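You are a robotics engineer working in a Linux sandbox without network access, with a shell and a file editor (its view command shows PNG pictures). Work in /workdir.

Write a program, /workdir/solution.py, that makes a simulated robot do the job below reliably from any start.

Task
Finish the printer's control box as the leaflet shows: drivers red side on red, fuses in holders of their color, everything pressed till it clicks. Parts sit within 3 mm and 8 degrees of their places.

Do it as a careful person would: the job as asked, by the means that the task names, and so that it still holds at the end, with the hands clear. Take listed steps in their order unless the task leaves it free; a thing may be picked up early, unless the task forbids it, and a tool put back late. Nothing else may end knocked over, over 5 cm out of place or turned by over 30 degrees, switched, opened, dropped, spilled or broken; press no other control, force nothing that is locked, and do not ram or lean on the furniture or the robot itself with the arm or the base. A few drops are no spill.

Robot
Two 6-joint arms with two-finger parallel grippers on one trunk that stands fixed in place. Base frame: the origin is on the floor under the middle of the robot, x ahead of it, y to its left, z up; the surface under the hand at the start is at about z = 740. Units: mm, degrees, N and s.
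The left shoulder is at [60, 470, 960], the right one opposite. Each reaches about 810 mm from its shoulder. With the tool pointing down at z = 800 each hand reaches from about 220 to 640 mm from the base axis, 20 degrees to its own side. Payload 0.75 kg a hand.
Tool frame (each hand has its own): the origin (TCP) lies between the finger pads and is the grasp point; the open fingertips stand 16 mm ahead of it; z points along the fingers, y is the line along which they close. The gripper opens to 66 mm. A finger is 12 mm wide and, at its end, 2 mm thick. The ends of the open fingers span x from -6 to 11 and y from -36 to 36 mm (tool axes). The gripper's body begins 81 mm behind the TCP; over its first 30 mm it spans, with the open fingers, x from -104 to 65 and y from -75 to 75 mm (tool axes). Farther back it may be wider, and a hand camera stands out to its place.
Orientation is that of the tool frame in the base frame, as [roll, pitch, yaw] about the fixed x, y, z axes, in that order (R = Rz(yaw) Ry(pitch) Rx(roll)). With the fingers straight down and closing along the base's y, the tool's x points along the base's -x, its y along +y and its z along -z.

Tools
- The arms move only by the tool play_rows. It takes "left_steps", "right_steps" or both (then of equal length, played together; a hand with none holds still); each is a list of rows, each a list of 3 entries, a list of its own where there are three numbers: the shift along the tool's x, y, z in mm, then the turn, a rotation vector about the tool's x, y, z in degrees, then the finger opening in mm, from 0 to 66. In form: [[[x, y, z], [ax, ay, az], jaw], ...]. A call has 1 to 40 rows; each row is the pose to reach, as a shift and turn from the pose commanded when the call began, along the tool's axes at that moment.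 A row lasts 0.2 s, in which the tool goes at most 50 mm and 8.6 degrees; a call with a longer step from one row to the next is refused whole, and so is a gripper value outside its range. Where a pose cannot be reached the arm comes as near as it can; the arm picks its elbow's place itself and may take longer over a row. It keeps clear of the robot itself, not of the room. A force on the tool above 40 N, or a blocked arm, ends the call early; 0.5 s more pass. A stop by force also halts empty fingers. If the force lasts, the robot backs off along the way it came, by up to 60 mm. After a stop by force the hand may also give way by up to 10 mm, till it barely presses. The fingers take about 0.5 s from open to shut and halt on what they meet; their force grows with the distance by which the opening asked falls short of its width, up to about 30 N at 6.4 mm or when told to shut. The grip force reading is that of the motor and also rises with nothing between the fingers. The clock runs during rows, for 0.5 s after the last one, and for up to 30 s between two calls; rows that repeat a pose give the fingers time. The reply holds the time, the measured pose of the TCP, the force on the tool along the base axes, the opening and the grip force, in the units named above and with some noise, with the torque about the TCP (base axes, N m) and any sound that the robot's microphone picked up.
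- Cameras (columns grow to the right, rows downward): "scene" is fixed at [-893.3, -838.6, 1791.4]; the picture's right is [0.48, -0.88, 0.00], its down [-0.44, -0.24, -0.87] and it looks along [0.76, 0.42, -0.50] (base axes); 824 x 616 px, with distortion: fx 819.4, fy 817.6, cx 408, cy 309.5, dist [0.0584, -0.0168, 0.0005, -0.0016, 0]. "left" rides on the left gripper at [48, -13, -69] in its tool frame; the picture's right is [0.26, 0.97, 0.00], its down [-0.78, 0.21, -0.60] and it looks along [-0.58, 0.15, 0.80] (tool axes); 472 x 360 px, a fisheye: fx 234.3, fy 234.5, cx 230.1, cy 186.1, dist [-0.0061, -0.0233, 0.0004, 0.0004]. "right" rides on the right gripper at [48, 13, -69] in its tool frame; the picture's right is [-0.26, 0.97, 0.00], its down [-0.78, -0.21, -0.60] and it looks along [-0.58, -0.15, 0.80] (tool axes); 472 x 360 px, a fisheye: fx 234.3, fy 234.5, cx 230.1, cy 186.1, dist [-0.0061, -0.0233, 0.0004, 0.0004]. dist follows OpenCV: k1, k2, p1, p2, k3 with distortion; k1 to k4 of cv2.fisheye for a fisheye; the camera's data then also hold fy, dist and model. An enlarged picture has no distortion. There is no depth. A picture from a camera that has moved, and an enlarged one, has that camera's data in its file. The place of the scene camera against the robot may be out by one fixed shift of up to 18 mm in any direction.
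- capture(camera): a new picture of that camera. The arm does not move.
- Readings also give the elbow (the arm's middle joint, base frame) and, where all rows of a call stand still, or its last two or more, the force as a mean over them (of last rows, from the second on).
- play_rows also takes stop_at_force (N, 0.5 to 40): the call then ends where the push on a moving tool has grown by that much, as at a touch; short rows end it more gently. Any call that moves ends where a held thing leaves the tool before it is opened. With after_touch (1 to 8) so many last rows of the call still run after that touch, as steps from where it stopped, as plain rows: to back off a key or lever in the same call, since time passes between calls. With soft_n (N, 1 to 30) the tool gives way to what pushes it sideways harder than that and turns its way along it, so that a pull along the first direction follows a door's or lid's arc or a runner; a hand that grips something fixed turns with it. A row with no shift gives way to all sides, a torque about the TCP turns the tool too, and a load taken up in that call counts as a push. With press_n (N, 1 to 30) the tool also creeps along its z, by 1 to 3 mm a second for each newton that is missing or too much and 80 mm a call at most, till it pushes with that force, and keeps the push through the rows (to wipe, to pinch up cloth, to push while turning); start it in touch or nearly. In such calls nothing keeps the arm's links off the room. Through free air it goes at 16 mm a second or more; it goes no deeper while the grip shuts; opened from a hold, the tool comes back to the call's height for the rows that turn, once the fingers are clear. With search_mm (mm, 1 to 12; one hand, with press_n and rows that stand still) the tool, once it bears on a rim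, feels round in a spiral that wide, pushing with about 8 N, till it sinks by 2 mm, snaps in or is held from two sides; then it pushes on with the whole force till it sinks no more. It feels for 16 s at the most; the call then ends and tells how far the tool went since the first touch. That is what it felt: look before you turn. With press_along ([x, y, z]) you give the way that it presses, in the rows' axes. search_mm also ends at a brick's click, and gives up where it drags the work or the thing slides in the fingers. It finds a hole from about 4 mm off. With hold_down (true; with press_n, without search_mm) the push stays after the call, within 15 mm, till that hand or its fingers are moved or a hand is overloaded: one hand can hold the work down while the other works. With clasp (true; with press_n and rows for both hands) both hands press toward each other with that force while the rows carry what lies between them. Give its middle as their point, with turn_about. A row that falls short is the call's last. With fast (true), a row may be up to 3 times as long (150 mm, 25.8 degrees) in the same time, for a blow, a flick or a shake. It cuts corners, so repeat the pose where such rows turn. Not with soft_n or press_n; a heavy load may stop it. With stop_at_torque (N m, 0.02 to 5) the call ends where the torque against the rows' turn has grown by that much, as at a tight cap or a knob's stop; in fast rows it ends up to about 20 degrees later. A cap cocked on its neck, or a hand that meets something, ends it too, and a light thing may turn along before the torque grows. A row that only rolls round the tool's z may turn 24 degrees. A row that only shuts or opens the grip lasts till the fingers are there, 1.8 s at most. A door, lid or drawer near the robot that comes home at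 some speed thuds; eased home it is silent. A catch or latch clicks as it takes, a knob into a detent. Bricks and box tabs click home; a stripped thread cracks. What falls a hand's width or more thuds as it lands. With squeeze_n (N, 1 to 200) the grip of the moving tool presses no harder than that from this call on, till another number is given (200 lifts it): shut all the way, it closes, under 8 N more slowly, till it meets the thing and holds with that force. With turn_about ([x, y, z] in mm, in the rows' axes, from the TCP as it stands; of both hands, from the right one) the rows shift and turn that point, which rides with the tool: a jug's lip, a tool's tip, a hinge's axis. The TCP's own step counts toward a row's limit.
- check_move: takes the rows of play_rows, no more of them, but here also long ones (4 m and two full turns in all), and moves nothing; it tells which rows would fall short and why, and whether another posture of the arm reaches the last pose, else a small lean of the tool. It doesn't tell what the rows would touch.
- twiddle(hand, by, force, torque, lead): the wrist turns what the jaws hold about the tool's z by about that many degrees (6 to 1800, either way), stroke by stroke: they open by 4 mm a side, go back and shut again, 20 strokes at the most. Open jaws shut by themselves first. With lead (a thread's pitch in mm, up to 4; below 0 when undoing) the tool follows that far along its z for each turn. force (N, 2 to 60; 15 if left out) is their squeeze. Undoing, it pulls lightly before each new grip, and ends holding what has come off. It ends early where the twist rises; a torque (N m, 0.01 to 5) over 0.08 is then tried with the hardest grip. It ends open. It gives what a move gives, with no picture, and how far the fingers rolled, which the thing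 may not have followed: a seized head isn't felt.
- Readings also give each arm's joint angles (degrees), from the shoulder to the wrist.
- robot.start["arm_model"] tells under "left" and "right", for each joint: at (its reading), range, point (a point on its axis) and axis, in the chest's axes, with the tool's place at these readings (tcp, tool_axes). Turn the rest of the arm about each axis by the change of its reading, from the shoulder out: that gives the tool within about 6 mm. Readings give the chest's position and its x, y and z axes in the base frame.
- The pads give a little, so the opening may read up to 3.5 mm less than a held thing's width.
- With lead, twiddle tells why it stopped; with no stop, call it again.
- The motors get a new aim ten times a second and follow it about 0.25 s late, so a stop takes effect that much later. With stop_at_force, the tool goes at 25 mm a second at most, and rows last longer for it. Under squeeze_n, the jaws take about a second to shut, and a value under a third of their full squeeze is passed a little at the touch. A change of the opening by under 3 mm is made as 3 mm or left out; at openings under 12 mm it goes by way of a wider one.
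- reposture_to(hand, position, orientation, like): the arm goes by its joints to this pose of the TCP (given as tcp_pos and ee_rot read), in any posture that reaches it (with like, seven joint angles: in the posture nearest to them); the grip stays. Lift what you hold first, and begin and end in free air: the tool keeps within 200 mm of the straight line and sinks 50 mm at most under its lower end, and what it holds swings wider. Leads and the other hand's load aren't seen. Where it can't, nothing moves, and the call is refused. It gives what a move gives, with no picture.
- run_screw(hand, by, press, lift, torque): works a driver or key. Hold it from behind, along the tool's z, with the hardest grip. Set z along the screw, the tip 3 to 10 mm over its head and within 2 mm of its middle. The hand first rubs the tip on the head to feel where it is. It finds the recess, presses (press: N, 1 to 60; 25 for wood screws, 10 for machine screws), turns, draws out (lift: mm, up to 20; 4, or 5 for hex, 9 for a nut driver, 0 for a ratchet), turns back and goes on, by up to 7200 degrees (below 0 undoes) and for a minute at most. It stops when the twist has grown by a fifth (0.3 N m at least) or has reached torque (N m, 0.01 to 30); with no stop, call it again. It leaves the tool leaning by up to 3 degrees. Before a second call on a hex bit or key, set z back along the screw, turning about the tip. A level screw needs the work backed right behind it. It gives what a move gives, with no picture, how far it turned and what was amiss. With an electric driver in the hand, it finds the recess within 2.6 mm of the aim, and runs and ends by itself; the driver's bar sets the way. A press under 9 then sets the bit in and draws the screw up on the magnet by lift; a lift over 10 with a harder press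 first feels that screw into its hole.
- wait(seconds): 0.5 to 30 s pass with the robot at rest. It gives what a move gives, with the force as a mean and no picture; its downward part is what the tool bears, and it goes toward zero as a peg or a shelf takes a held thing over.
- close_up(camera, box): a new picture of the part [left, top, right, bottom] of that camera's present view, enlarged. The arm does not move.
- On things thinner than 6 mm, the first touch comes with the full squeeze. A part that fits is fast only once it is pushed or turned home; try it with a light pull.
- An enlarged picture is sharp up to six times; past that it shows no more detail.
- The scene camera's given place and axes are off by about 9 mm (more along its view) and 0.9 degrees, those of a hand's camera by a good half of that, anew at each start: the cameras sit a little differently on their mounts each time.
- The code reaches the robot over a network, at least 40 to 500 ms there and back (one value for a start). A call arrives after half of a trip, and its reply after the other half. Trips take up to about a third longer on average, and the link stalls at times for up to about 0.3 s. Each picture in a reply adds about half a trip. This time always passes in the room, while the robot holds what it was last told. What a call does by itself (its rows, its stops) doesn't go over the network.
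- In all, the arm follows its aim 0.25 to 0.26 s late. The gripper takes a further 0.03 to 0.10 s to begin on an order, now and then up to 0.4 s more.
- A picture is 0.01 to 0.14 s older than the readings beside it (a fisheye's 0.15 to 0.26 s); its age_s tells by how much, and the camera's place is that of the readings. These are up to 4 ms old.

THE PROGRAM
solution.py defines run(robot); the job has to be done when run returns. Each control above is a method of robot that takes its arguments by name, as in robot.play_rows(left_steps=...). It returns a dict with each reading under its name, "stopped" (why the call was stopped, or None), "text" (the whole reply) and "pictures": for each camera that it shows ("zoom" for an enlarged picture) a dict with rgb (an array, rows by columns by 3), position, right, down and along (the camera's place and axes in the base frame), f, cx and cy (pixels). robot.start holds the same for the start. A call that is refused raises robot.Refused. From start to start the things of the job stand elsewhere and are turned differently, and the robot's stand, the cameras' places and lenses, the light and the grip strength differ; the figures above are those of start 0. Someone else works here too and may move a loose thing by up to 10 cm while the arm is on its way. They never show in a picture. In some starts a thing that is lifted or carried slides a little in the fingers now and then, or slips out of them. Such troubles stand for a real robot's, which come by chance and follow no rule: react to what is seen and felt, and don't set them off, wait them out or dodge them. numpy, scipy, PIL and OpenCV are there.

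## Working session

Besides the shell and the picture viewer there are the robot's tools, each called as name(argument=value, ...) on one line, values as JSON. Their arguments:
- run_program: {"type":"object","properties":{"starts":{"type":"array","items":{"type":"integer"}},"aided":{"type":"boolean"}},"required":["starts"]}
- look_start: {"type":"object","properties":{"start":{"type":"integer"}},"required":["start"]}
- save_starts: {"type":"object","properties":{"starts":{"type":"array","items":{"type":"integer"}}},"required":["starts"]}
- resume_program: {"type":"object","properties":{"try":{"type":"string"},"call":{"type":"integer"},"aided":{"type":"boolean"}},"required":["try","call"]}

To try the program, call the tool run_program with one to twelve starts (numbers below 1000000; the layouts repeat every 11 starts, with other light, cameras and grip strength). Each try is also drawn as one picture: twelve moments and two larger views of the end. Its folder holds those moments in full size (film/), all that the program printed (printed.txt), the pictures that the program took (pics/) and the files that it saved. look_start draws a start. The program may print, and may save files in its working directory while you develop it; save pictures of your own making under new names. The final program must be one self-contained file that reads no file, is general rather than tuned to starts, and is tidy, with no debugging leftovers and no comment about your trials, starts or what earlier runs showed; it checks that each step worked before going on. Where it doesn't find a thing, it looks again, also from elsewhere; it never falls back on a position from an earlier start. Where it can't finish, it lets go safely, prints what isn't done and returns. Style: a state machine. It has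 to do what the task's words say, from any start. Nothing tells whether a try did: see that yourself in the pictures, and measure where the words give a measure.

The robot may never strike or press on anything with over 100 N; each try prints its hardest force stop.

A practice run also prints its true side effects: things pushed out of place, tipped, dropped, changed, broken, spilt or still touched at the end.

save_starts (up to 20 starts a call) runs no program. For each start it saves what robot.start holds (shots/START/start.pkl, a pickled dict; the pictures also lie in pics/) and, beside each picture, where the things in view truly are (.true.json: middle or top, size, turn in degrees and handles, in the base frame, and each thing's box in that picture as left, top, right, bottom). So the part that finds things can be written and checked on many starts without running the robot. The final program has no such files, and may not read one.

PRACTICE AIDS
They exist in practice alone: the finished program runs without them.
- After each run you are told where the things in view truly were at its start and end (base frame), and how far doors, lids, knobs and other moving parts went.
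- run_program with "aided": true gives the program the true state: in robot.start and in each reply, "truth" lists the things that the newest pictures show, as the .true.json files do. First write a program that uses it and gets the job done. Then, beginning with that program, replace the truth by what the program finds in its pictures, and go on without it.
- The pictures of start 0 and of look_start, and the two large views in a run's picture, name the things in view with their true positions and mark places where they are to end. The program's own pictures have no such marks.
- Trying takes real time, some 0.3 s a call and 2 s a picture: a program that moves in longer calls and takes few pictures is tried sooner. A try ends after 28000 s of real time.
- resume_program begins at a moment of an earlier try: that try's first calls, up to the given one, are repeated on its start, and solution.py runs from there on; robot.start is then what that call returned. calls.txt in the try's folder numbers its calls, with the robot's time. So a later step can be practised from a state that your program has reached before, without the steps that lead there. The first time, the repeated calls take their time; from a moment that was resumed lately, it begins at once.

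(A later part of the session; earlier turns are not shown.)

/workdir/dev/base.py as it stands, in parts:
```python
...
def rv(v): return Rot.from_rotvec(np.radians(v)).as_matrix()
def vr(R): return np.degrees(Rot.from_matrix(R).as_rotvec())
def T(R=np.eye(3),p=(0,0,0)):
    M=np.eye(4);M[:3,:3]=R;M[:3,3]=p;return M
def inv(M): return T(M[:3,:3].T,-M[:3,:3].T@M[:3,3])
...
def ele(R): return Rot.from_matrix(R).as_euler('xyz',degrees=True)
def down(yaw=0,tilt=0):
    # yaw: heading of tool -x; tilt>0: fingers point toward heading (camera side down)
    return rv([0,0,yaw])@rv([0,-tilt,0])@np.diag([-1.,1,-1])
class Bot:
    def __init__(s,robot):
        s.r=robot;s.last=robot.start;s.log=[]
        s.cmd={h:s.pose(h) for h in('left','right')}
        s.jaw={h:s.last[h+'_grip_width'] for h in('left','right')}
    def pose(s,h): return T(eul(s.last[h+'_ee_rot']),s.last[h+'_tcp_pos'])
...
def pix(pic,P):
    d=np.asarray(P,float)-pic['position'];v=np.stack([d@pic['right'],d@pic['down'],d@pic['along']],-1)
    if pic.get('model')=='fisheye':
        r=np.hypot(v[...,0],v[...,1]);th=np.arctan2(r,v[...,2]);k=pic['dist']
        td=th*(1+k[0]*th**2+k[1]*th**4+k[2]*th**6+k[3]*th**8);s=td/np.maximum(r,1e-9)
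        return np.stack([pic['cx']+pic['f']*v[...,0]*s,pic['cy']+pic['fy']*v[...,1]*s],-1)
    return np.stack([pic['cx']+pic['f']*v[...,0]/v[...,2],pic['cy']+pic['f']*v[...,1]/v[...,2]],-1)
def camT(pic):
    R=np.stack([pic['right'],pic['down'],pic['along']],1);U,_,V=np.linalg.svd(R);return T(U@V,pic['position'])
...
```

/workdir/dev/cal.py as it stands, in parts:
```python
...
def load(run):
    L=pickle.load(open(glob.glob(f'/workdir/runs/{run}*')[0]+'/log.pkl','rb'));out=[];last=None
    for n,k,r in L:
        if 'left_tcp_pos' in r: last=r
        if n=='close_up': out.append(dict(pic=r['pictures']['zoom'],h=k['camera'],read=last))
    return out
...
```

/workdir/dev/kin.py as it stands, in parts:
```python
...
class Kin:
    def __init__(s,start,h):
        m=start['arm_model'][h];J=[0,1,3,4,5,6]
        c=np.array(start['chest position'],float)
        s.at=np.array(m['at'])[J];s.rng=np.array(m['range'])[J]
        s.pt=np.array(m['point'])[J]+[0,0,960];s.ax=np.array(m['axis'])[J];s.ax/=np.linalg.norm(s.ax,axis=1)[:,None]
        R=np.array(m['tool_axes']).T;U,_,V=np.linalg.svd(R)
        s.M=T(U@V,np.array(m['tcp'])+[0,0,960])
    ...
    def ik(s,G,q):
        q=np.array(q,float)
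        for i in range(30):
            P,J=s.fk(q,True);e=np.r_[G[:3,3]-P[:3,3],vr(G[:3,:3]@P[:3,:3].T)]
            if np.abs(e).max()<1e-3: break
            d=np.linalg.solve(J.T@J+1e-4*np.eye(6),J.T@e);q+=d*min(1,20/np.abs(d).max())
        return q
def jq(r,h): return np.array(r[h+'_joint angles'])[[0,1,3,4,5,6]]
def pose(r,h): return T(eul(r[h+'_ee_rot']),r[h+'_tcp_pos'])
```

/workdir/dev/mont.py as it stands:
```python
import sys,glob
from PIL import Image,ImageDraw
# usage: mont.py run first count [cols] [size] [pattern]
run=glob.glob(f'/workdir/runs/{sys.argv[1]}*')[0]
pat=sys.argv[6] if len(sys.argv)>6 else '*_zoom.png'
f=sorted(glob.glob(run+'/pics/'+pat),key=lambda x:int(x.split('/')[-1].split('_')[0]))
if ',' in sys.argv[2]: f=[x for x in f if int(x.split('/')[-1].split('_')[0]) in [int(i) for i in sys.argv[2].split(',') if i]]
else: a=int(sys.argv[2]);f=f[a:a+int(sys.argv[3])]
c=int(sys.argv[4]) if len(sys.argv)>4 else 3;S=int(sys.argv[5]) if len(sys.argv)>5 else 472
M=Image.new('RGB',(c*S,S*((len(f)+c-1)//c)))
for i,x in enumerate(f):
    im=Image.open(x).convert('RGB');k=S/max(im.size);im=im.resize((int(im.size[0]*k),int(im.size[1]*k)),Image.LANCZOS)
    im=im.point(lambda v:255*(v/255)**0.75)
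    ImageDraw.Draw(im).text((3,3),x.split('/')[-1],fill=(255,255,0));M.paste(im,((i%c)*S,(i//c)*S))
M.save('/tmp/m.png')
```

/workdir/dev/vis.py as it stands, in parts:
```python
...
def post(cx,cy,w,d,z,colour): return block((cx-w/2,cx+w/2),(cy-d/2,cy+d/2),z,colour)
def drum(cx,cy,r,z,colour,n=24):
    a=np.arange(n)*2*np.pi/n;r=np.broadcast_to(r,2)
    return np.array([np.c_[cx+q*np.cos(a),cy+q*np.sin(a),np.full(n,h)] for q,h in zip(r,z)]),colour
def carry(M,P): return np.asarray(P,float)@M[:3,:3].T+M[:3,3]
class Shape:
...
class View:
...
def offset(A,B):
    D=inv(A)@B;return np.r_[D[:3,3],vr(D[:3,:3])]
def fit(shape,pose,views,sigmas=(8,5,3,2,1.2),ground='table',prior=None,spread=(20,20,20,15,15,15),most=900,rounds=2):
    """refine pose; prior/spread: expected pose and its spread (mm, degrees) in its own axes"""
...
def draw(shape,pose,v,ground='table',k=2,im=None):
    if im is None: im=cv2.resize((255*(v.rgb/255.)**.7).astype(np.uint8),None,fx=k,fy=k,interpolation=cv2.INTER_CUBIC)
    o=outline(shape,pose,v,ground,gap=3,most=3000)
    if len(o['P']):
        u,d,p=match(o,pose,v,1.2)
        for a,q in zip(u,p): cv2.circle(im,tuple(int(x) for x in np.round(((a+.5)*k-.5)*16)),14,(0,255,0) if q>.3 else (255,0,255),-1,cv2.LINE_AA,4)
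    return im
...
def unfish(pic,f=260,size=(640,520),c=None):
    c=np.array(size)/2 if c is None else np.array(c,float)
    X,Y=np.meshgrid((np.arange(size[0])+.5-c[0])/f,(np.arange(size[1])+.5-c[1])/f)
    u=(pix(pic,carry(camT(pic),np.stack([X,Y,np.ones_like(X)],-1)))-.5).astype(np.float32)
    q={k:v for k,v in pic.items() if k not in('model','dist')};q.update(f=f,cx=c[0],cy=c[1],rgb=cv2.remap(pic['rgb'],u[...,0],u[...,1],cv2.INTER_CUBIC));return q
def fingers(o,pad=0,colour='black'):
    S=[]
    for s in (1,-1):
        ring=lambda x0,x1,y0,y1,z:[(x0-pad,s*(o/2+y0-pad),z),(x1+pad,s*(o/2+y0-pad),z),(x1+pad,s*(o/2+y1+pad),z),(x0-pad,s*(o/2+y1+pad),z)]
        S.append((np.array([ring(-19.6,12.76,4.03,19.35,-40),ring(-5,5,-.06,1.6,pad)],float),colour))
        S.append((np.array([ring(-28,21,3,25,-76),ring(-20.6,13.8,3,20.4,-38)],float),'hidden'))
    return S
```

View /workdir/start0/pics/000_scene.png

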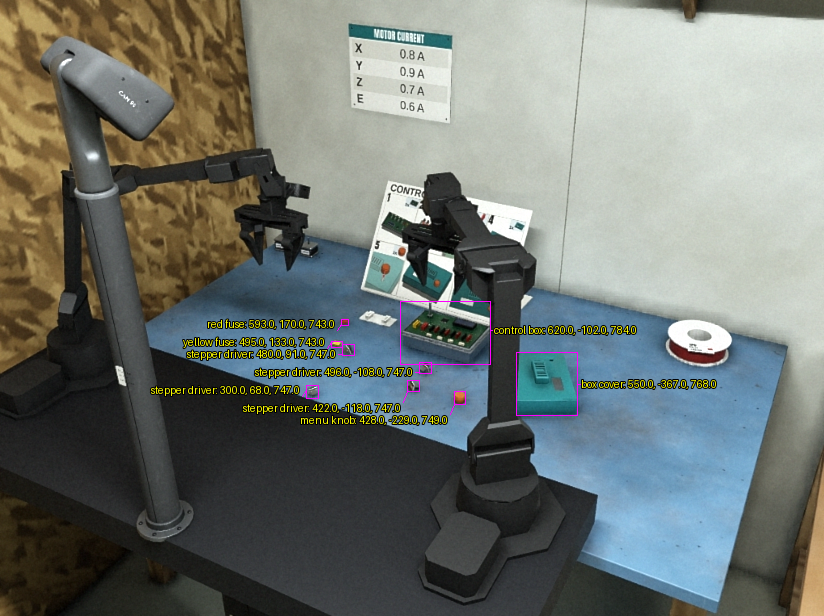

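```bash
cd /workdir && cat solution.py; ls runs/*/ | head -60; ls pics | head; python3 -c "
import json
print(json.dumps(json.load(open('shots/1/pics/000_scene.true.json')),indent=0)[:3500])" 2>/dev/null || ls -R shots/1
```

```text
import sys; sys.path.insert(0,'/workdir/dev')
from kin import *
def run(robot):
    b=Bot(robot);h='right';K=Kin(robot.start,h)
    b.move('left',T(down(0),[300,300,1000]))
    G=T(down(20),[330,-250,830]);b.move(h,G)
    c=K.ik(G,jq(b.last,h))
    def step(c):
        r=b.move(h,K.fk(c));return K.ik(b.pose(h),c)
    for j,(st,n) in enumerate([(.1,9),(.2,9),(.15,9),(.1,9),(.1,8),(.2,6)]):
        out=[]
        for d in [1]*n+[-1]*(2*n)+[1]*n:
            c[j]+=d*st;q=step(c);out.append(q[j]-c[j])
        print(j,np.array(out))
    t=time.time()
    r=b.call('reposture_to',hand=h,position=[330,-250,800],orientation=ele(down(20)).tolist(),like=b.last['right_joint angles']);print(r['text'][:600],r.keys(),time.time()-t)
    b.cmd[h]=T(down(20),[330,-250,800]);print(b.err(h,b.cmd[h]))
    r=b.call('check_move',right_steps=[[[0,0,10],[0,0,0],0],[[-400,0,10],[0,0,0],0]]);print(r)
    b.move(h,T(down(20),[330,-250,780]),jaw=0,hold=3)
    r=b.call('play_rows',right_steps=[[[0,0,2*i],[0,0,0],0] for i in range(1,25)],stop_at_force=4);print({k:v for k,v in r.items() if 'left' not in k and k not in('truth','text')},r['text'][:200])
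    r=b.call('play_rows',right_steps=[[[0,0,0],[0,0,0],0]]*3);print(r['right_tcp_pos'],r['right_wrist_force'])
    r=b.call('play_rows',right_steps=[[[0,0,-20],[0,0,0],0]]*2);print(r['right_tcp_pos'],r['right_wrist_force'])
    r=b.call('play_rows',right_steps=[[[0,0,0],[0,0,0],0]]*20,press_n=5);print({k:v for k,v in r.items() if 'left' not in k and k not in('truth','text')},r['text'][:200])
    r=b.call('play_rows',right_steps=[[[0,0,0],[0,0,0],0]]*3);print(r['right_tcp_pos'],r['right_wrist_force'])
    r=b.call('play_rows',right_steps=[[[0,0,0],[0,0,0],0]]*20,press_n=25);print(r['right_tcp_pos'],r['right_ee_rot'],r['right_wrist_force'],r['stopped'])
    r=b.call('play_rows',right_steps=[[[0,0,0],[0,0,0],0]]*3);print(r['right_tcp_pos'],r['right_wrist_force'])
    r=b.call('play_rows',right_steps=[[[0,0,-30],[0,0,0],0]]*2);print(r['right_tcp_pos'],r['right_wrist_force'])
    b.save()
runs/002_start1/:
pics

runs/003_start1/:
calls.txt
film
film.png
pics
printed.txt
solution.py

runs/004_start1/:
calls.txt
film
film.png
log.pkl
pics
printed.txt
solution.py

runs/005_start1/:
calls.txt
film
film.png
pics
printed.txt
solution.py

runs/006_start1/:
calls.txt
film
film.png
log.pkl
pics
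printed.txt
solution.py

runs/007_start2/:
calls.txt
film
film.png
log.pkl
pics
printed.txt
solution.py

runs/009_start7/:
calls.txt
film
film.png
log.pkl
pics
printed.txt
solution.py
{
"time_s": 0.0,
"things": [
{
"name": "control box",
"centre": [
394.0,
-30.0,
784.0
],
"size": [
186.0,
126.0,
88.0
],
"yaw": 90.0,
"tilt": 0,
"foot_top_z": [
740.0,
828.0
],
"box": [
351,
325,
459,
435
]
},
{
"name": "stepper driver",
"centre": [
464.0,
196.0,
747.0
],
"size": [
16.0,
20.0,
22.0
],
"yaw": -76.0,
"tilt": 104,
"foot_top_z": [
737.0,
757.0
],
"box": [
399,
302,
414,
316
]
},
{
"name": "stepper driver",
"centre": [
473.0,
131.0,
747.0
],
"size": [
16.0,
20.0,
22.0
],
"yaw": 112.0,
"tilt": 104,
"foot_top_z": [
737.0,
757.0
],
"box": [
414,
322,
430,
334
]
},
{
"name": "stepper driver",
"centre": [
674.0,
122.0,
747.0
],
"size": [
16.0,
20.0,
22.0
],
"yaw": 80.0,
"tilt": 104,
"foot_top_z": [
737.0,
757.0
],
"box": [
524,
308,
537,
318
]
},
{
"name": "stepper driver",
"centre": [
533.0,
-23.0,
747.0
],
"size": [
16.0,
20.0,
22.0
],
"yaw": -67.0,
"tilt": 104,
"foot_top_z": [
737.0,
757.0
],
"box": [
475,
364,
492,
381
]
},
{
"name": "red fuse",
"centre": [
533.0,
-72.0,
743.0
],
"size": [
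6.0,
19.0,
19.0
],
"yaw": -3.0,
"tilt": 88,
"foot_top_z": [
739.0,
746.0
],
"box": [
486,
389,
502,
400
]
},
{
"name": "yellow fuse",
"centre": [
295.0,
82.0,
743.0
],
"size": [
6.0,
19.0,
19.0
],
"yaw": -165.0,
"tilt": 88,
"foot_top_z": [
739.0,
746.0
],
"box": [
321,
357,
335,
368
]
},
{
"name": "box cover",
"centre": [
557.0,
-237.0,
768.0
],
"size": [
186.0,
126.0,
56.0
],
"yaw": -174.0,
"tilt": 0,
"foot_top_z": [
740.0,
796.0
],
"box": [
473,
401,
637,
513
]
},
{
"name": "menu knob",
"centre": [
536.0,
97.0,
749.0
],
"size": [
25.0,
25.0,
18.0
],
"yaw": 33.0,
"tilt": 0,
"foot_top_z": [
740.0,
758.0
],
"box": [
454,
324,
469,
340
]
},
{
"name": "fuse rack",
"centre": [
647.0,
205.0,
746.0
],
"size": [
90.0,
40.0,
12.0
],
"yaw": -90.0,
"tilt": 0,
"foot_top_z": [
740.0,
752.0
],
"box": [
481,
280,
518,
309
]
}
]
}
```

```bash
cd /workdir && for r in 004 006 007; do ls runs/${r}*/pics | grep zoom | wc -l; done; python3 dev/mont.py 004 0 12 4 400
```

```text
6
78
42
```

View /tmp/m.png

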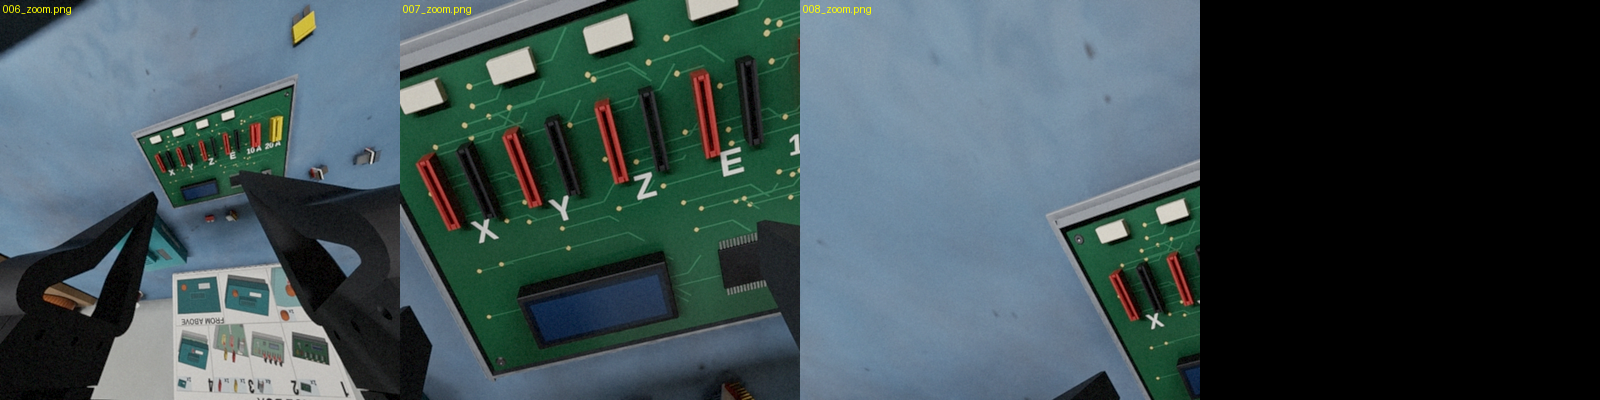

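```bash
cd /workdir && cat > dev/shapes.py <<'EOF'
from vis import *
def driver():
    S=[post(-6.35,0,2.5,20.3,(0,2.5),'red'),post(6.35,0,2.5,20.3,(0,2.5),'black'),post(0,0,15.2,20.4,(2.5,4.1),'white'),post(0,0,9,14,(4.65,17.1),'grey')]
    S+=[post(x,(k-3.5)*2.54,.6,.6,(-5.4,0),'gold') for x in(-6.35,6.35) for k in range(8)]
    return S
def fuse(c):
    return [post(0,0,4.9,18.4,(0,10.7),c),post(0,0,5.9,19.1,(10.7,12.6),c)]+[post(0,y,.65,5.4,(-6.6,0),'grey') for y in(-4.8,4.8)]
def board():
    S=[post(0,0,186,126,(38,41),'grey'),post(0,0,172.4,113,(41,46.9),'grey'),post(0,0,168,108,(46,47),'green')]
    for k in range(4):
        x=-63+28*k
        S+=[post(x-6.35,22,4.15,22.3,(47,55.24),'red'),post(x+6.35,22,4.15,22.3,(47,55.24),'black'),post(x,49.3,12.3,5.7,(47,51.5),'white')]
    S+=[post(47,22,8.8,22.76,(47,55.73),'red'),post(69,22,8.8,22.76,(47,55.73),'yellow'),post(-33,-31,53.6,23.6,(47,56.6),'black'),post(-33,-31,46.4,16.2,(56,56.7),'navy'),
        post(20,-32,16,16,(47,48.5),'black'),post(60,-31,11,11,(47,54),'grey'),drum(60,-31,3,(54,88),'grey',12)]
    return S
DRIVER=Shape(driver());FUSE={c:Shape(fuse(c)) for c in('red','yellow')};BOARD=Shape(board())
EOF
cat > dev/hand.py <<'EOF'
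from shapes import *
from kin import *
TIP=T(p=(3.1,0,16.5))
def tr(x=0,y=0,z=0): return T(p=(x,y,z))
def rot(x=0,y=0,z=0): return T(rv([x,y,z]))
def blend(A,B,t):
    D=inv(A)@B;return A@T(rv(vr(D[:3,:3])*t),D[:3,3]*t)
class Link:
    def __init__(s,robot):
        s.r=robot;s.last=robot.start;s.log=[];s.n=0
        s.L=Hand(s,'left');s.R=Hand(s,'right')
    def call(s,name,**k):
        r=getattr(s.r,name)(**k);s.n+=1
        if 'left_tcp_pos' in r: s.last=r
        s.log.append((name,k,r))
        return r
    def mark(s,name):
        r,log=s.r,s.log;s.r=None;s.log=[]
        pickle.dump(s,open(f'/workdir/marks/{name}.pkl','wb'));s.r,s.log=r,log;print('MARK',name,s.n)
    def save(s): pickle.dump(s.log,open('log.pkl','wb'))
def resume(robot,name):
    s=pickle.load(open(f'/workdir/marks/{name}.pkl','rb'));s.r=robot;return s
class Hand:
    def __init__(s,link,side):
        st=link.r.start;s.link=link;s.side=side;s.kin=Kin(st,side);s.lens={k:v for k,v in st['pictures'][side].items()}
        s.aim=s.at;s.jaw=s.width;s.cam=inv(s.at)@camT(s.lens)
        v=View(unfish(s.lens),s.cam);F=Shape(fingers(s.width))
        best=max((fit(F,tr(x,y),[v],(8,5,3,2,1.2),'any',spread=(8,8,8,.1,.1,.1)) for x in(-4,0,4) for y in(-4,0,4)),key=lambda f:f[1])
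        s.cam=inv(best[0])@s.cam;print(side,'fingers',best[0][:3,3],round(best[1],2))
    @property
    def at(s): return pose(s.link.last,s.side)@TIP
    @property
    def width(s): return s.link.last[s.side+'_grip_width']
    @property
    def force(s): return np.array(s.link.last[s.side+'_wrist_force'])
    @property
    def q(s): return jq(s.link.last,s.side)
    def line(s,A,B,v=30,w=6):
        D=inv(A@inv(TIP))@B@inv(TIP);n=int(max(1,np.ceil(np.linalg.norm(D[:3,3])/v),np.ceil(np.linalg.norm(vr(D[:3,:3]))/w)))
        return [blend(A,B,i/n) for i in range(1,n+1)]
    def rows(s,path,jaw=None):
        if jaw is not None: s.jaw=jaw
        out=[]
        for G in path:
            D=TIP@inv(s.aim)@G@inv(TIP);out.append([D[:3,3].tolist(),vr(D[:3,:3]).tolist(),float(s.jaw)])
        return out
    def play(s,path,jaw=None,**k):
        for i in range(0,len(path),40):
            r=s.link.call('play_rows',**{s.side+'_steps':s.rows(path[i:i+40],jaw)},**k)
            s.aim=path[i:i+40][-1]
            if r['stopped']: print('STOP',s.side,r['stopped']);s.aim=s.at;break
        return r
    def move(s,G,jaw=None,v=30,w=6,hold=0,**k): return s.play(s.line(s.aim,G,v,w)+[G]*hold,jaw,**k)
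    def grip(s,jaw,hold=3,**k): return s.play([s.aim]*hold,jaw,**k)
    def jump(s,G,like=None):
        P=G@inv(TIP);k={} if like is None else dict(like=[float(x) for x in np.insert(like,2,0)])
        r=s.link.call('reposture_to',hand=s.side,position=P[:3,3].tolist(),orientation=ele(P[:3,:3]).tolist(),**k);s.aim=G;return r
    def view(s,P,radius,screen=True):
        """close-up round the point P (tip frame)"""
        p=dict(s.lens);p.update(position=s.cam[:3,3],right=s.cam[:3,0],down=s.cam[:3,1],along=s.cam[:3,2])
        u=pix(p,np.array(P,float));half=float(np.clip(234*radius/np.linalg.norm(P-s.cam[:3,3]),30,175))
        u=np.clip(u,half,[472-half,360-half])
        r=s.link.call('close_up',camera=s.side,box=[float(x) for x in [u[0]-half,u[1]-half,u[0]+half,u[1]+half]])
        return View(r['pictures']['zoom'],s.cam,Shape(fingers(s.width,1.0)) if screen else None)
def show(r,h): return {k.replace(h+'_',''):v for k,v in r.items() if k.startswith(h) and 'elbow' not in k and 'joint' not in k or k not in('text','truth','pictures','chest position','chest axes') and not k.startswith(('left','right'))}
def snap(name,*items):
    v=items[0][2];im=None
    for sh,p,v in items: im=draw(sh,p,v,im=im)
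    cv2.imwrite(name+'.png',im[...,::-1])
EOF
mkdir -p marks
cat > solution.py <<'EOF'
import sys; sys.path.insert(0,'/workdir/dev')
from hand import *
def run(robot):
    k=Link(robot);L,R=k.L,k.R;K=R.kin
    L.move(T(down(0),[300,300,950]))
    G=T(down(20),[380,-120,820]);R.move(G)
    c=K.ik(G@inv(TIP),R.q);rng=np.random.default_rng(0)
    print(c)
    fk=lambda q:K.fk(q)@TIP
    def e(G): P=R.at;return np.r_[P[:3,3]-G[:3,3],vr(P[:3,:3]@G[:3,:3].T)]
    up=K.ik(tr(z=15)@G@inv(TIP),c)-c;print('up',up)
    for name,back,n in [('A',np.array([2,-2,2,2,2,3.]),2),('B',np.array([2,-2,2,2,2,3.]),5),('C',np.array([1.5,-2,1.5,1.5,1.5,2.]),1)]:
        out=[];eq=[]
        for i in range(7):
            g=tr(*rng.uniform(-1.5,1.5,3))@G;q=K.ik(g@inv(TIP),c)
            R.play([fk(q+back)]*3+[fk(q+back*(1-j/n)) for j in range(1,n+1)])
            out.append(e(g));eq.append(K.ik(R.at@inv(TIP),q)-q)
        print(name,'mean',np.mean(out,0),'sd',np.std(out,0),'jm',np.mean(eq,0),'jsd',np.std(eq,0))
    for name,n in [('D',10),('E',20)]:
        out=[];eq=[]
        for i in range(7):
            g=tr(*rng.uniform(-1.5,1.5,3))@G;q=K.ik(g@inv(TIP),c);a=np.array([1,1.5,1.2,1.5,1.2,1.5])
            R.play([fk(q+a*(-1)**j*(1-j/n)) for j in range(n+1)])
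            out.append(e(g));eq.append(K.ik(R.at@inv(TIP),q)-q)
        print(name,'mean',np.mean(out,0),'sd',np.std(out,0),'jm',np.mean(eq,0),'jsd',np.std(eq,0))
    for name,n in [('F',2),('G',6)]:
        out=[];eq=[]
        for i in range(7):
            g=tr(*rng.uniform(-1.5,1.5,3))@G;q=K.ik(g@inv(TIP),c);a=np.array([2,0,0,2,0,3.])
            R.play([fk(q+up*1.6+a)]*3+[fk(q+up*1.6)]*2+[fk(q+up*1.6*(1-j/n)) for j in range(1,n+1)])
            out.append(e(g));eq.append(K.ik(R.at@inv(TIP),q)-q)
        print(name,'mean',np.mean(out,0),'sd',np.std(out,0),'jm',np.mean(eq,0),'jsd',np.std(eq,0))
    k.save()
EOF
```

```text
(no output)
```

run_program(starts=[1], aided=true)

```text
start 1: the program crashed; ended at 45 s after 24 calls; force stops 0; side effects: none; picture: runs/010_start1/film.png
truly, at the start (base frame, mm): control box middle [394.0, -30.0, 784.0], turned 90.0 degrees; stepper driver middle [464.0, 196.0, 747.0], turned -76.0 degrees; stepper driver middle [473.0, 131.0, 747.0], turned 112.0 degrees; stepper driver middle [674.0, 122.0, 747.0], turned 80.0 degrees; stepper driver middle [533.0, -23.0, 747.0], turned -67.0 degrees; red fuse middle [533.0, -72.0, 743.0], turned -3.0 degrees; yellow fuse middle [295.0, 82.0, 743.0], turned -165.0 degrees; box cover middle [557.0, -237.0, 768.0], turned -174.0 degrees; menu knob middle [536.0, 97.0, 749.0], turned 33.0 degrees; fuse rack middle [647.0, 205.0, 746.0], turned -90.0 degrees
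truly, at the end (base frame, mm): control box middle [394.0, -30.0, 784.0], turned 90.0 degrees; stepper driver middle [464.0, 196.0, 747.0], turned -76.0 degrees; stepper driver middle [473.0, 131.0, 747.0], turned 112.0 degrees; stepper driver middle [674.0, 122.0, 747.0], turned 80.0 degrees; stepper driver middle [533.0, -23.0, 747.0], turned -67.0 degrees; red fuse middle [533.0, -72.0, 743.0], turned -3.0 degrees; yellow fuse middle [295.0, 82.0, 743.0], turned -165.0 degrees; box cover middle [557.0, -237.0, 768.0], turned -174.0 degrees; menu knob middle [536.0, 97.0, 749.0], turned 33.0 degrees; fuse rack middle [647.0, 205.0, 746.0], turned -90.0 degrees
left fingers [-1.52  4.73  3.84] 0.73
right fingers [-2.78 -2.87 -1.14] 0.74
[47.39 32.99 85.47  0.02 61.58 27.34]
up [ 0.   -1.35 -0.82 -0.    2.16  0.  ]
A mean [-3.    0.42  2.72 -0.02  0.3  -0.1 ] sd [0.54 0.4  0.31 0.16 0.09 0.11] jm [ 0.2  -0.41  0.15  0.24  0.47  0.19] jsd [0.07 0.16 0.26 0.14 0.22 0.21]
B mean [-2.93  0.72  2.87  0.02  0.19 -0.1 ] sd [0.38 0.51 0.16 0.1  0.07 0.12] jm [ 0.25 -0.44  0.17  0.18  0.38  0.26] jsd [0.04 0.09 0.19 0.08 0.17 0.12]
C mean [-3.23  0.28  2.53  0.07  0.24 -0.23] sd [0.42 0.46 0.33 0.06 0.13 0.07] jm [ 0.21 -0.5   0.36  0.25  0.25  0.32] jsd [0.09 0.06 0.15 0.14 0.15 0.17]
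Traceback (most recent call last):
  File "solution.py", line 23, in run
    R.play([fk(q+a*(-1)**j*(1-j/n)) for j in range(n+1)])
    ~~~~~~^^^^^^^^^^^^^^^^^^^^^^^^^^^^^^^^^^^^^^^^^^^^^^^
  File "/workdir/dev/hand.py", line 49, in play
    r=s.link.call('play_rows',**{s.side+'_steps':s.rows(path[i:i+40],jaw)},**k)
  File "/workdir/dev/hand.py", line 13, in call
    r=getattr(s.r,name)(**k);s.n+=1
Refused: row 2 steps farther than a row can; nothing moved
```

```bash
cd /workdir && python3 - <<'EOF'
s=open('solution.py').read()
s=s.replace("[('A',np.array([2,-2,2,2,2,3.]),2),('B',np.array([2,-2,2,2,2,3.]),5),('C',np.array([1.5,-2,1.5,1.5,1.5,2.]),1)]","[('B',np.array([2,-2,2,2,2,3.]),10)]")
s=s.replace("a=np.array([1,1.5,1.2,1.5,1.2,1.5])","a=np.array([1,1.5,-1.2,1.5,1.2,1.5])")
open('solution.py','w').write(s)
EOF
```

```text
(no output)
```

run_program(starts=[1], aided=true)

```text
start 1: the program ran to its end; ended at 121 s after 37 calls; force stops 0; side effects: none; picture: runs/011_start1/film.png
truly, at the start (base frame, mm): control box middle [394.0, -30.0, 784.0], turned 90.0 degrees; stepper driver middle [464.0, 196.0, 747.0], turned -76.0 degrees; stepper driver middle [473.0, 131.0, 747.0], turned 112.0 degrees; stepper driver middle [674.0, 122.0, 747.0], turned 80.0 degrees; stepper driver middle [533.0, -23.0, 747.0], turned -67.0 degrees; red fuse middle [533.0, -72.0, 743.0], turned -3.0 degrees; yellow fuse middle [295.0, 82.0, 743.0], turned -165.0 degrees; box cover middle [557.0, -237.0, 768.0], turned -174.0 degrees; menu knob middle [536.0, 97.0, 749.0], turned 33.0 degrees; fuse rack middle [647.0, 205.0, 746.0], turned -90.0 degrees
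truly, at the end (base frame, mm): control box middle [394.0, -30.0, 784.0], turned 90.0 degrees; stepper driver middle [464.0, 196.0, 747.0], turned -76.0 degrees; stepper driver middle [473.0, 131.0, 747.0], turned 112.0 degrees; stepper driver middle [674.0, 122.0, 747.0], turned 80.0 degrees; stepper driver middle [533.0, -23.0, 747.0], turned -67.0 degrees; red fuse middle [533.0, -72.0, 743.0], turned -3.0 degrees; yellow fuse middle [295.0, 82.0, 743.0], turned -165.0 degrees; box cover middle [557.0, -237.0, 768.0], turned -174.0 degrees; menu knob middle [536.0, 97.0, 749.0], turned 33.0 degrees; fuse rack middle [647.0, 205.0, 746.0], turned -90.0 degrees
left fingers [-1.52  4.73  3.84] 0.73
right fingers [-2.78 -2.87 -1.14] 0.74
[47.39 32.99 85.47  0.02 61.58 27.34]
up [ 0.   -1.35 -0.82 -0.    2.16  0.  ]
B mean [-2.8   0.95  2.85  0.04  0.21 -0.09] sd [0.41 0.43 0.16 0.15 0.13 0.15] jm [ 0.24 -0.39  0.1   0.21  0.41  0.23] jsd [0.08 0.06 0.1  0.14 0.18 0.17]
D mean [-0.64  0.4  -2.18 -0.24  0.29  0.11] sd [0.54 0.59 0.78 0.12 0.09 0.06] jm [ 0.07  0.42 -0.29  0.06  0.24 -0.07] jsd [0.04 0.08 0.09 0.1  0.14 0.06]
E mean [-1.    0.42 -1.68 -0.13  0.32  0.  ] sd [0.47 0.85 0.68 0.2  0.13 0.05] jm [ 0.06  0.3  -0.17  0.16  0.18 -0.02] jsd [0.02 0.08 0.09 0.11 0.14 0.06]
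F mean [ 0.92  3.64  6.87  0.68 -0.32 -0.14] sd [0.35 0.45 0.44 0.13 0.13 0.12] jm [ 0.11 -0.52 -0.55  0.25  0.36  0.14] jsd [0.09 0.05 0.11 0.12 0.22 0.1 ]
G mean [ 1.38  3.71  6.86  0.64 -0.34 -0.15] sd [0.43 0.47 0.23 0.14 0.05 0.09] jm [ 0.1  -0.45 -0.67  0.2   0.41  0.16] jsd [0.07 0.09 0.18 0.12 0.19 0.11]
```

```bash
cd /workdir && cat >> dev/hand.py <<'EOF'
def rest(shape,R):
    M=T(R);M[2,3]=-carry(M,shape.corners)[:,2].min();return M
LIE=rest(DRIVER,rv([0,-103.6,0]));FLAT=rest(FUSE['red'],rv([0,-88,0]))
def find(h,shape,guess,radius,name=None,centre=(0,0,5),wide=False,ground='table'):
    """guess in reading frame -> pose in the tip frame"""
    X=inv(h.at)@guess;v=h.view(carry(X,centre),radius)
    if wide:
        px=v.f/np.linalg.norm(X[:3,3]-h.cam[:3,3]);c=[]
        for dx in np.arange(-wide,wide+1,5):
            for dy in np.arange(-wide,wide+1,5):
                G=inv(h.at)@tr(dx,dy)@guess;c.append(fit(shape,G,[v],(12,7),ground,most=150,rounds=1,spread=(10,10,10,5,5,5)))
        c.sort(key=lambda f:-f[1]);X=max((fit(shape,f[0],[v],ground=ground) for f in c[:5]),key=lambda f:f[1])[0]
        X,sc,sd=fit(shape,X,[v],(2,1.2),ground)
    else: X,sc,sd=max((fit(shape,tr(*d)@X,[v],(12,8,5,3,2,1.2),ground) for d in[(0,0,0),(2,0,0),(-2,0,0),(0,2,0),(0,-2,0),(0,0,3),(0,0,-3)]),key=lambda f:f[1])
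    if name: snap(name,(shape,X,v))
    print(name,'score %.2f'%sc,'sd',sd,'X',X[:3,3],ele(X[:3,:3]))
    return X
def settle(h,G,tol=1.0,tries=3,**k):
    for i in range(tries):
        h.move(T(G[:3,:3]@h.at[:3,:3].T@h.aim[:3,:3],h.aim[:3,3]+G[:3,3]-h.at[:3,3]),**k)
        e=offset(G,h.at)
        if np.abs(e).max()<tol: break
    return e
EOF
cat > solution.py <<'EOF'
import sys; sys.path.insert(0,'/workdir/dev')
from hand import *
def run(robot):
    k=Link(robot);L,R=k.L,k.R
    W=tr(473,131,740)@rot(z=112)@tr(5,0,0)   # rest frame
    g=tr(-2,0,1.5)@rot(x=180)   # tool x toward the pins
    print(W@g, L.kin.ik(W@g@inv(TIP),L.q))
    L.move(tr(z=50)@W@g,jaw=40)
    X=find(L,DRIVER,W@LIE,45,'a0',wide=20);W=L.at@X@inv(LIE)
    print(settle(L,W@tr(z=15)@g))
    X=find(L,DRIVER,W@LIE,25,'a1');W=L.at@X@inv(LIE)
    print(settle(L,W@g,jaw=32,v=8))
    X=find(L,DRIVER,W@LIE,20,'a2');W=L.at@X@inv(LIE);print('off',offset(W@g,L.at))
    k.mark('pre')
    print(show(L.grip(0,4),'left'))
    X=find(L,DRIVER,L.at@X,20,'a3')
    print(show(L.move(tr(z=60)@L.aim),'left'))
    X=find(L,DRIVER,L.at@X,20,'a4');k.X=X
    k.mark('held')
    k.save()
EOF
```

```text
(no output)
```

run_program(starts=[1], aided=true)

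```text
start 1: the program ran to its end; ended at 17 s after 13 calls; force stops 0; side effects: cb driver1 is still touched; picture: runs/012_start1/film.png
truly, at the start (base frame, mm): control box middle [394.0, -30.0, 784.0], turned 90.0 degrees; stepper driver middle [464.0, 196.0, 747.0], turned -76.0 degrees; stepper driver middle [473.0, 131.0, 747.0], turned 112.0 degrees; stepper driver middle [674.0, 122.0, 747.0], turned 80.0 degrees; stepper driver middle [533.0, -23.0, 747.0], turned -67.0 degrees; red fuse middle [533.0, -72.0, 743.0], turned -3.0 degrees; yellow fuse middle [295.0, 82.0, 743.0], turned -165.0 degrees; box cover middle [557.0, -237.0, 768.0], turned -174.0 degrees; menu knob middle [536.0, 97.0, 749.0], turned 33.0 degrees; fuse rack middle [647.0, 205.0, 746.0], turned -90.0 degrees
truly, at the end (base frame, mm): control box middle [394.0, -30.0, 784.0], turned 90.0 degrees; stepper driver middle [464.0, 196.0, 747.0], turned -76.0 degrees; stepper driver middle [462.0, 125.0, 785.0], turned 108.0 degrees; stepper driver middle [674.0, 122.0, 747.0], turned 80.0 degrees; stepper driver middle [533.0, -23.0, 747.0], turned -67.0 degrees; red fuse middle [533.0, -72.0, 743.0], turned -3.0 degrees; yellow fuse middle [295.0, 82.0, 743.0], turned -165.0 degrees; box cover middle [557.0, -237.0, 768.0], turned -174.0 degrees; menu knob middle [536.0, 97.0, 749.0], turned 33.0 degrees; fuse rack middle [647.0, 205.0, 746.0], turned -90.0 degrees; leaflet middle [868.0, -60.0, 873.0], turned -94.0 degrees
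left fingers [-1.52  4.73  3.84] 0.73
right fingers [-2.78 -2.87 -1.14] 0.74
[[ -0.37   0.93   0.   471.88]
 [  0.93   0.37   0.   133.78]
 [  0.     0.    -1.   741.5 ]
 [  0.     0.     0.     1.  ]] [ 39.39  51.21  67.42  -0.03  61.41 -28.65]
a0 score 0.23 sd [1.17 0.25 0.67 0.97 0.84 0.71] X [-9.99  4.33 45.99] [ -5.11  82.68 177.38]
[-0.58 -0.5   0.95  0.08 -0.18  0.44]
a1 score 0.18 sd [0.37 0.05 0.41 0.48 0.58 0.31] X [ 1.65 -0.84  7.92] [   8.99   68.54 -172.93]
[ 3.88  6.38 -0.8  -0.27  0.58 -0.47]
a2 score 0.14 sd [0.31 0.13 0.49 0.7  0.54 0.45] X [-8.01 -5.44  1.84] [ -0.81  64.9  179.68]
off [ 10.26   5.37  -7.12  -0.3  -11.5   -0.44]
MARK pre 9
{'stopped': None, 'time_s': 14.6, 'tcp_pos': [479.2, 117.9, 756.8], 'ee_rot': [177.3, -1.0, 110.9], 'wrist_force': [-4.9, 7.4, 9.9], 'mean force': [-4.97, 7.94, 10.29], 'torque': [0.21, 0.19, -0.13], 'grip_width': 19.7, 'gripper_force': 33.1}
a3 score 0.15 sd [0.53 0.07 0.69 0.62 1.58 0.36] X [-2.42 -9.17 -6.76] [  15.4    68.03 -167.48]
{'stopped': None, 'time_s': 16.7, 'tcp_pos': [466.8, 113.4, 794.0], 'ee_rot': [178.4, -2.2, 110.3], 'wrist_force': [0.4, 0.3, -3.3], 'torque': [-0.01, -0.08, 0.0], 'grip_width': 19.7, 'gripper_force': 33.2}
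a4 score 0.19 sd [0.54 0.11 0.7  0.89 1.14 0.45] X [-7.15 -7.29  6.05] [   7.26   69.45 -173.88]
MARK held 13
```

```bash
cd /workdir && cat > dev/sh.py <<'EOF'
import sys,glob,cv2,numpy as np
# usage: sh.py run cols size names...
run=sorted(glob.glob(f'/workdir/runs/{sys.argv[1]}*'))[-1];c=int(sys.argv[2]);S=int(sys.argv[3])
f=[x for n in sys.argv[4:] for x in sorted(glob.glob(f'{run}/{n}.png')+glob.glob(f'{run}/{n}.jpg'))]
M=np.zeros((S*((len(f)+c-1)//c),S*c,3),np.uint8)
for i,x in enumerate(f):
    im=cv2.imread(x);k=S/max(im.shape[:2]);im=cv2.resize(im,None,fx=k,fy=k,interpolation=cv2.INTER_AREA)[:S,:S]
    cv2.putText(im,x.split('/')[-1][:-4],(3,14),0,.5,(0,255,255),1);M[i//c*S:i//c*S+im.shape[0],i%c*S:i%c*S+im.shape[1]]=im
cv2.imwrite('/tmp/m.png',M);print(len(f))
EOF
python3 dev/sh.py 012 3 600 'a?'
```

```text
5
```

View /tmp/m.png

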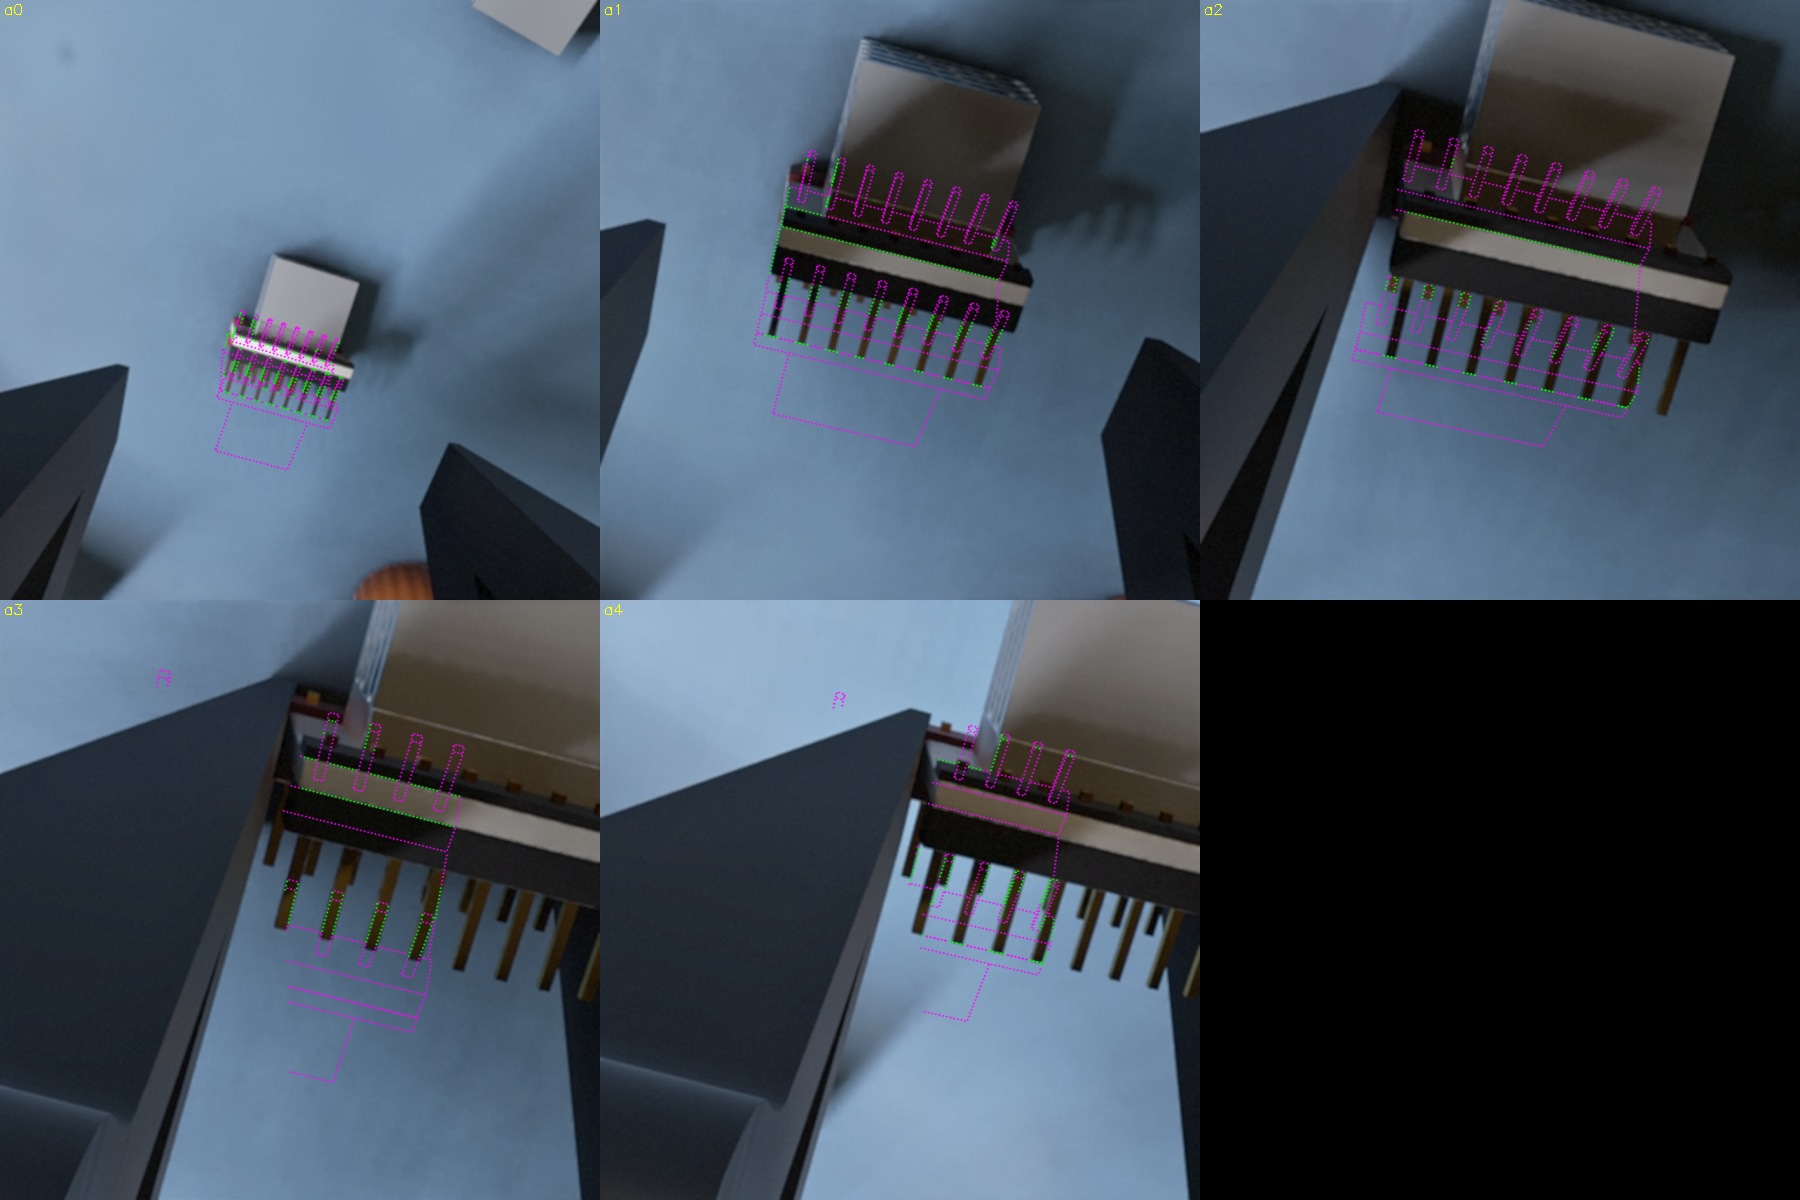

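```bash
cd /workdir && cat > solution.py <<'EOF'
import sys; sys.path.insert(0,'/workdir/dev')
from hand import *
def run(robot):
    k=Link(robot);L,R=k.L,k.R
    W=tr(473,131,740)@rot(z=112+180)@tr(5,0,0)   # rest frame
    g=tr(-1,0,1.5)@rot(x=180)   # tool x toward the pins
    print(W@g, L.kin.ik(W@g@inv(TIP),L.q))
    L.jump(tr(z=120)@W@g,[39,40,67,0,61,151]);L.move(tr(z=50)@W@g,jaw=40)
    X=find(L,DRIVER,W@LIE,45,'a0',wide=15);W=L.at@X@inv(LIE)
    print(settle(L,W@tr(z=15)@g))
    X=find(L,DRIVER,W@LIE,25,'a1');W=L.at@X@inv(LIE)
    print(settle(L,W@g,jaw=32,v=8))
    X=find(L,DRIVER,W@LIE,20,'a2');W=L.at@X@inv(LIE);print('off',offset(W@g,L.at))
    k.mark('pre')
    print(show(L.grip(0,4),'left'))
    X=find(L,DRIVER,L.at@X,20,'a3')
    print(show(L.move(tr(z=120)@L.aim),'left'))
    X=find(L,DRIVER,L.at@X,20,'a4');k.X=X
    k.mark('held')
    # handover: driver z leans 50 deg toward the right arm
    D=tr(330,0,900)@rot(z=-90)@rot(y=50)@rot(z=180)
    G=D@inv(X);print('left goal',G,L.kin.ik(G@inv(TIP),[20,20,80,0,30,0]))
    gr=tr(z=8.5)@rot(z=90)@rot(x=180)
    for s in(0,180):
        print(R.kin.ik(D@gr@rot(z=s)@inv(TIP),[50,20,80,0,30,-90+s]))
    k.D=D
    L.jump(G,L.kin.ik(G@inv(TIP),[20,20,80,0,30,0]))
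    X=find(L,DRIVER,L.at@X,20,'a5');k.X=X
    Gr=D@tr(z=80)@gr;R.jump(Gr,R.kin.ik(Gr@inv(TIP),[50,20,80,0,30,-90]))
    R.view(np.array([0,0,80.]),100);k.call('capture',camera='scene')
    k.mark('meet')
    k.save()
EOF
```

```text
(no output)
```

run_program(starts=[1], aided=true)

```text
start 1: the program crashed; ended at 20 s after 16 calls; force stops 0; side effects: cb driver1 is still touched; picture: runs/013_start1/film.png
truly, at the start (base frame, mm): control box middle [394.0, -30.0, 784.0], turned 90.0 degrees; stepper driver middle [464.0, 196.0, 747.0], turned -76.0 degrees; stepper driver middle [473.0, 131.0, 747.0], turned 112.0 degrees; stepper driver middle [674.0, 122.0, 747.0], turned 80.0 degrees; stepper driver middle [533.0, -23.0, 747.0], turned -67.0 degrees; red fuse middle [533.0, -72.0, 743.0], turned -3.0 degrees; yellow fuse middle [295.0, 82.0, 743.0], turned -165.0 degrees; box cover middle [557.0, -237.0, 768.0], turned -174.0 degrees; menu knob middle [536.0, 97.0, 749.0], turned 33.0 degrees; fuse rack middle [647.0, 205.0, 746.0], turned -90.0 degrees
truly, at the end (base frame, mm): control box middle [394.0, -30.0, 784.0], turned 90.0 degrees; stepper driver middle [464.0, 196.0, 747.0], turned -76.0 degrees; stepper driver middle [468.0, 133.0, 853.0], turned 105.0 degrees; stepper driver middle [674.0, 122.0, 747.0], turned 80.0 degrees; stepper driver middle [533.0, -23.0, 747.0], turned -67.0 degrees; red fuse middle [533.0, -72.0, 743.0], turned -3.0 degrees; yellow fuse middle [295.0, 82.0, 743.0], turned -165.0 degrees; box cover middle [557.0, -237.0, 768.0], turned -174.0 degrees; menu knob middle [536.0, 97.0, 749.0], turned 33.0 degrees; fuse rack middle [647.0, 205.0, 746.0], turned -90.0 degrees;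 leaflet middle [868.0, -60.0, 873.0], turned -94.0 degrees
left fingers [-1.52  4.73  3.84] 0.73
right fingers [-2.78 -2.87 -1.14] 0.74
[[  0.37  -0.93  -0.   474.5 ]
 [ -0.93  -0.37  -0.   127.29]
 [  0.     0.    -1.   741.5 ]
 [  0.     0.     0.     1.  ]] [ 39.43  51.34  67.17   0.02  61.45 151.37]
a0 score 0.72 sd [0.52 0.09 0.35 0.42 0.5  0.33] X [ 1.74 -4.49 38.97] [ -5.88  76.83 175.33]
[-1.62 -1.51  1.8  -0.12 -0.21  0.06]
a1 score 0.74 sd [0.15 0.04 0.13 0.17 0.19 0.13] X [3.19 2.19 6.89] [ -0.32  75.77 179.68]
[ 1.62 -0.77  0.76  0.32  0.37 -0.01]
a2 score 0.64 sd [0.1  0.03 0.1  0.13 0.14 0.1 ] X [ 0.02  1.12 -7.88] [   1.23   76.94 -178.57]
off [ 1.05 -1.16  0.98  0.28  0.54 -0.23]
MARK pre 11
{'stopped': None, 'time_s': 15.7, 'tcp_pos': [472.5, 128.1, 756.1], 'ee_rot': [-178.9, 0.4, -70.0], 'wrist_force': [6.1, -4.2, 2.7], 'mean force': [5.85, -4.22, 2.35], 'torque': [0.07, 0.03, -0.01], 'grip_width': 19.5, 'gripper_force': 33.3}
a3 score 0.60 sd [0.12 0.03 0.12 0.17 0.16 0.12] X [ 0.17 -0.17 -8.6 ] [   2.71   77.04 -177.85]
{'stopped': None, 'time_s': 18.5, 'tcp_pos': [469.1, 131.5, 860.2], 'ee_rot': [-179.9, 2.2, -69.9], 'wrist_force': [0.0, -0.1, -3.5], 'torque': [0.05, -0.07, 0.05], 'grip_width': 19.5, 'gripper_force': 32.7}
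a4 score 0.68 sd [0.11 0.03 0.11 0.17 0.15 0.11] X [ 0.02 -0.16 -8.36] [   2.     77.07 -178.59]
MARK held 15
left goal [[  0.01   1.    -0.01 330.1 ]
 [  0.6   -0.01  -0.8   -6.68]
 [ -0.8    0.    -0.6  894.98]
 [  0.     0.     0.     1.  ]] [  48.4    23.17  104.78   78.14   33.16 -104.83]
[ 47.48  20.52 105.31  69.79  33.53  -6.74]
[ 48.16  19.87 106.38  70.52  32.78 172.87]
Traceback (most recent call last):
  File "solution.py", line 27, in run
    L.jump(G,L.kin.ik(G@inv(TIP),[20,20,80,0,30,0]))
    ~~~~~~^^^^^^^^^^^^^^^^^^^^^^^^^^^^^^^^^^^^^^^^^^
  File "/workdir/dev/hand.py", line 57, in jump
    r=s.link.call('reposture_to',hand=s.side,position=P[:3,3].tolist(),orientation=ele(P[:3,:3]).tolist(),**k);s.aim=G;return r
  File "/workdir/dev/hand.py", line 13, in call
    r=getattr(s.r,name)(**k);s.n+=1
Refused: it found no way there; nothing moved
```

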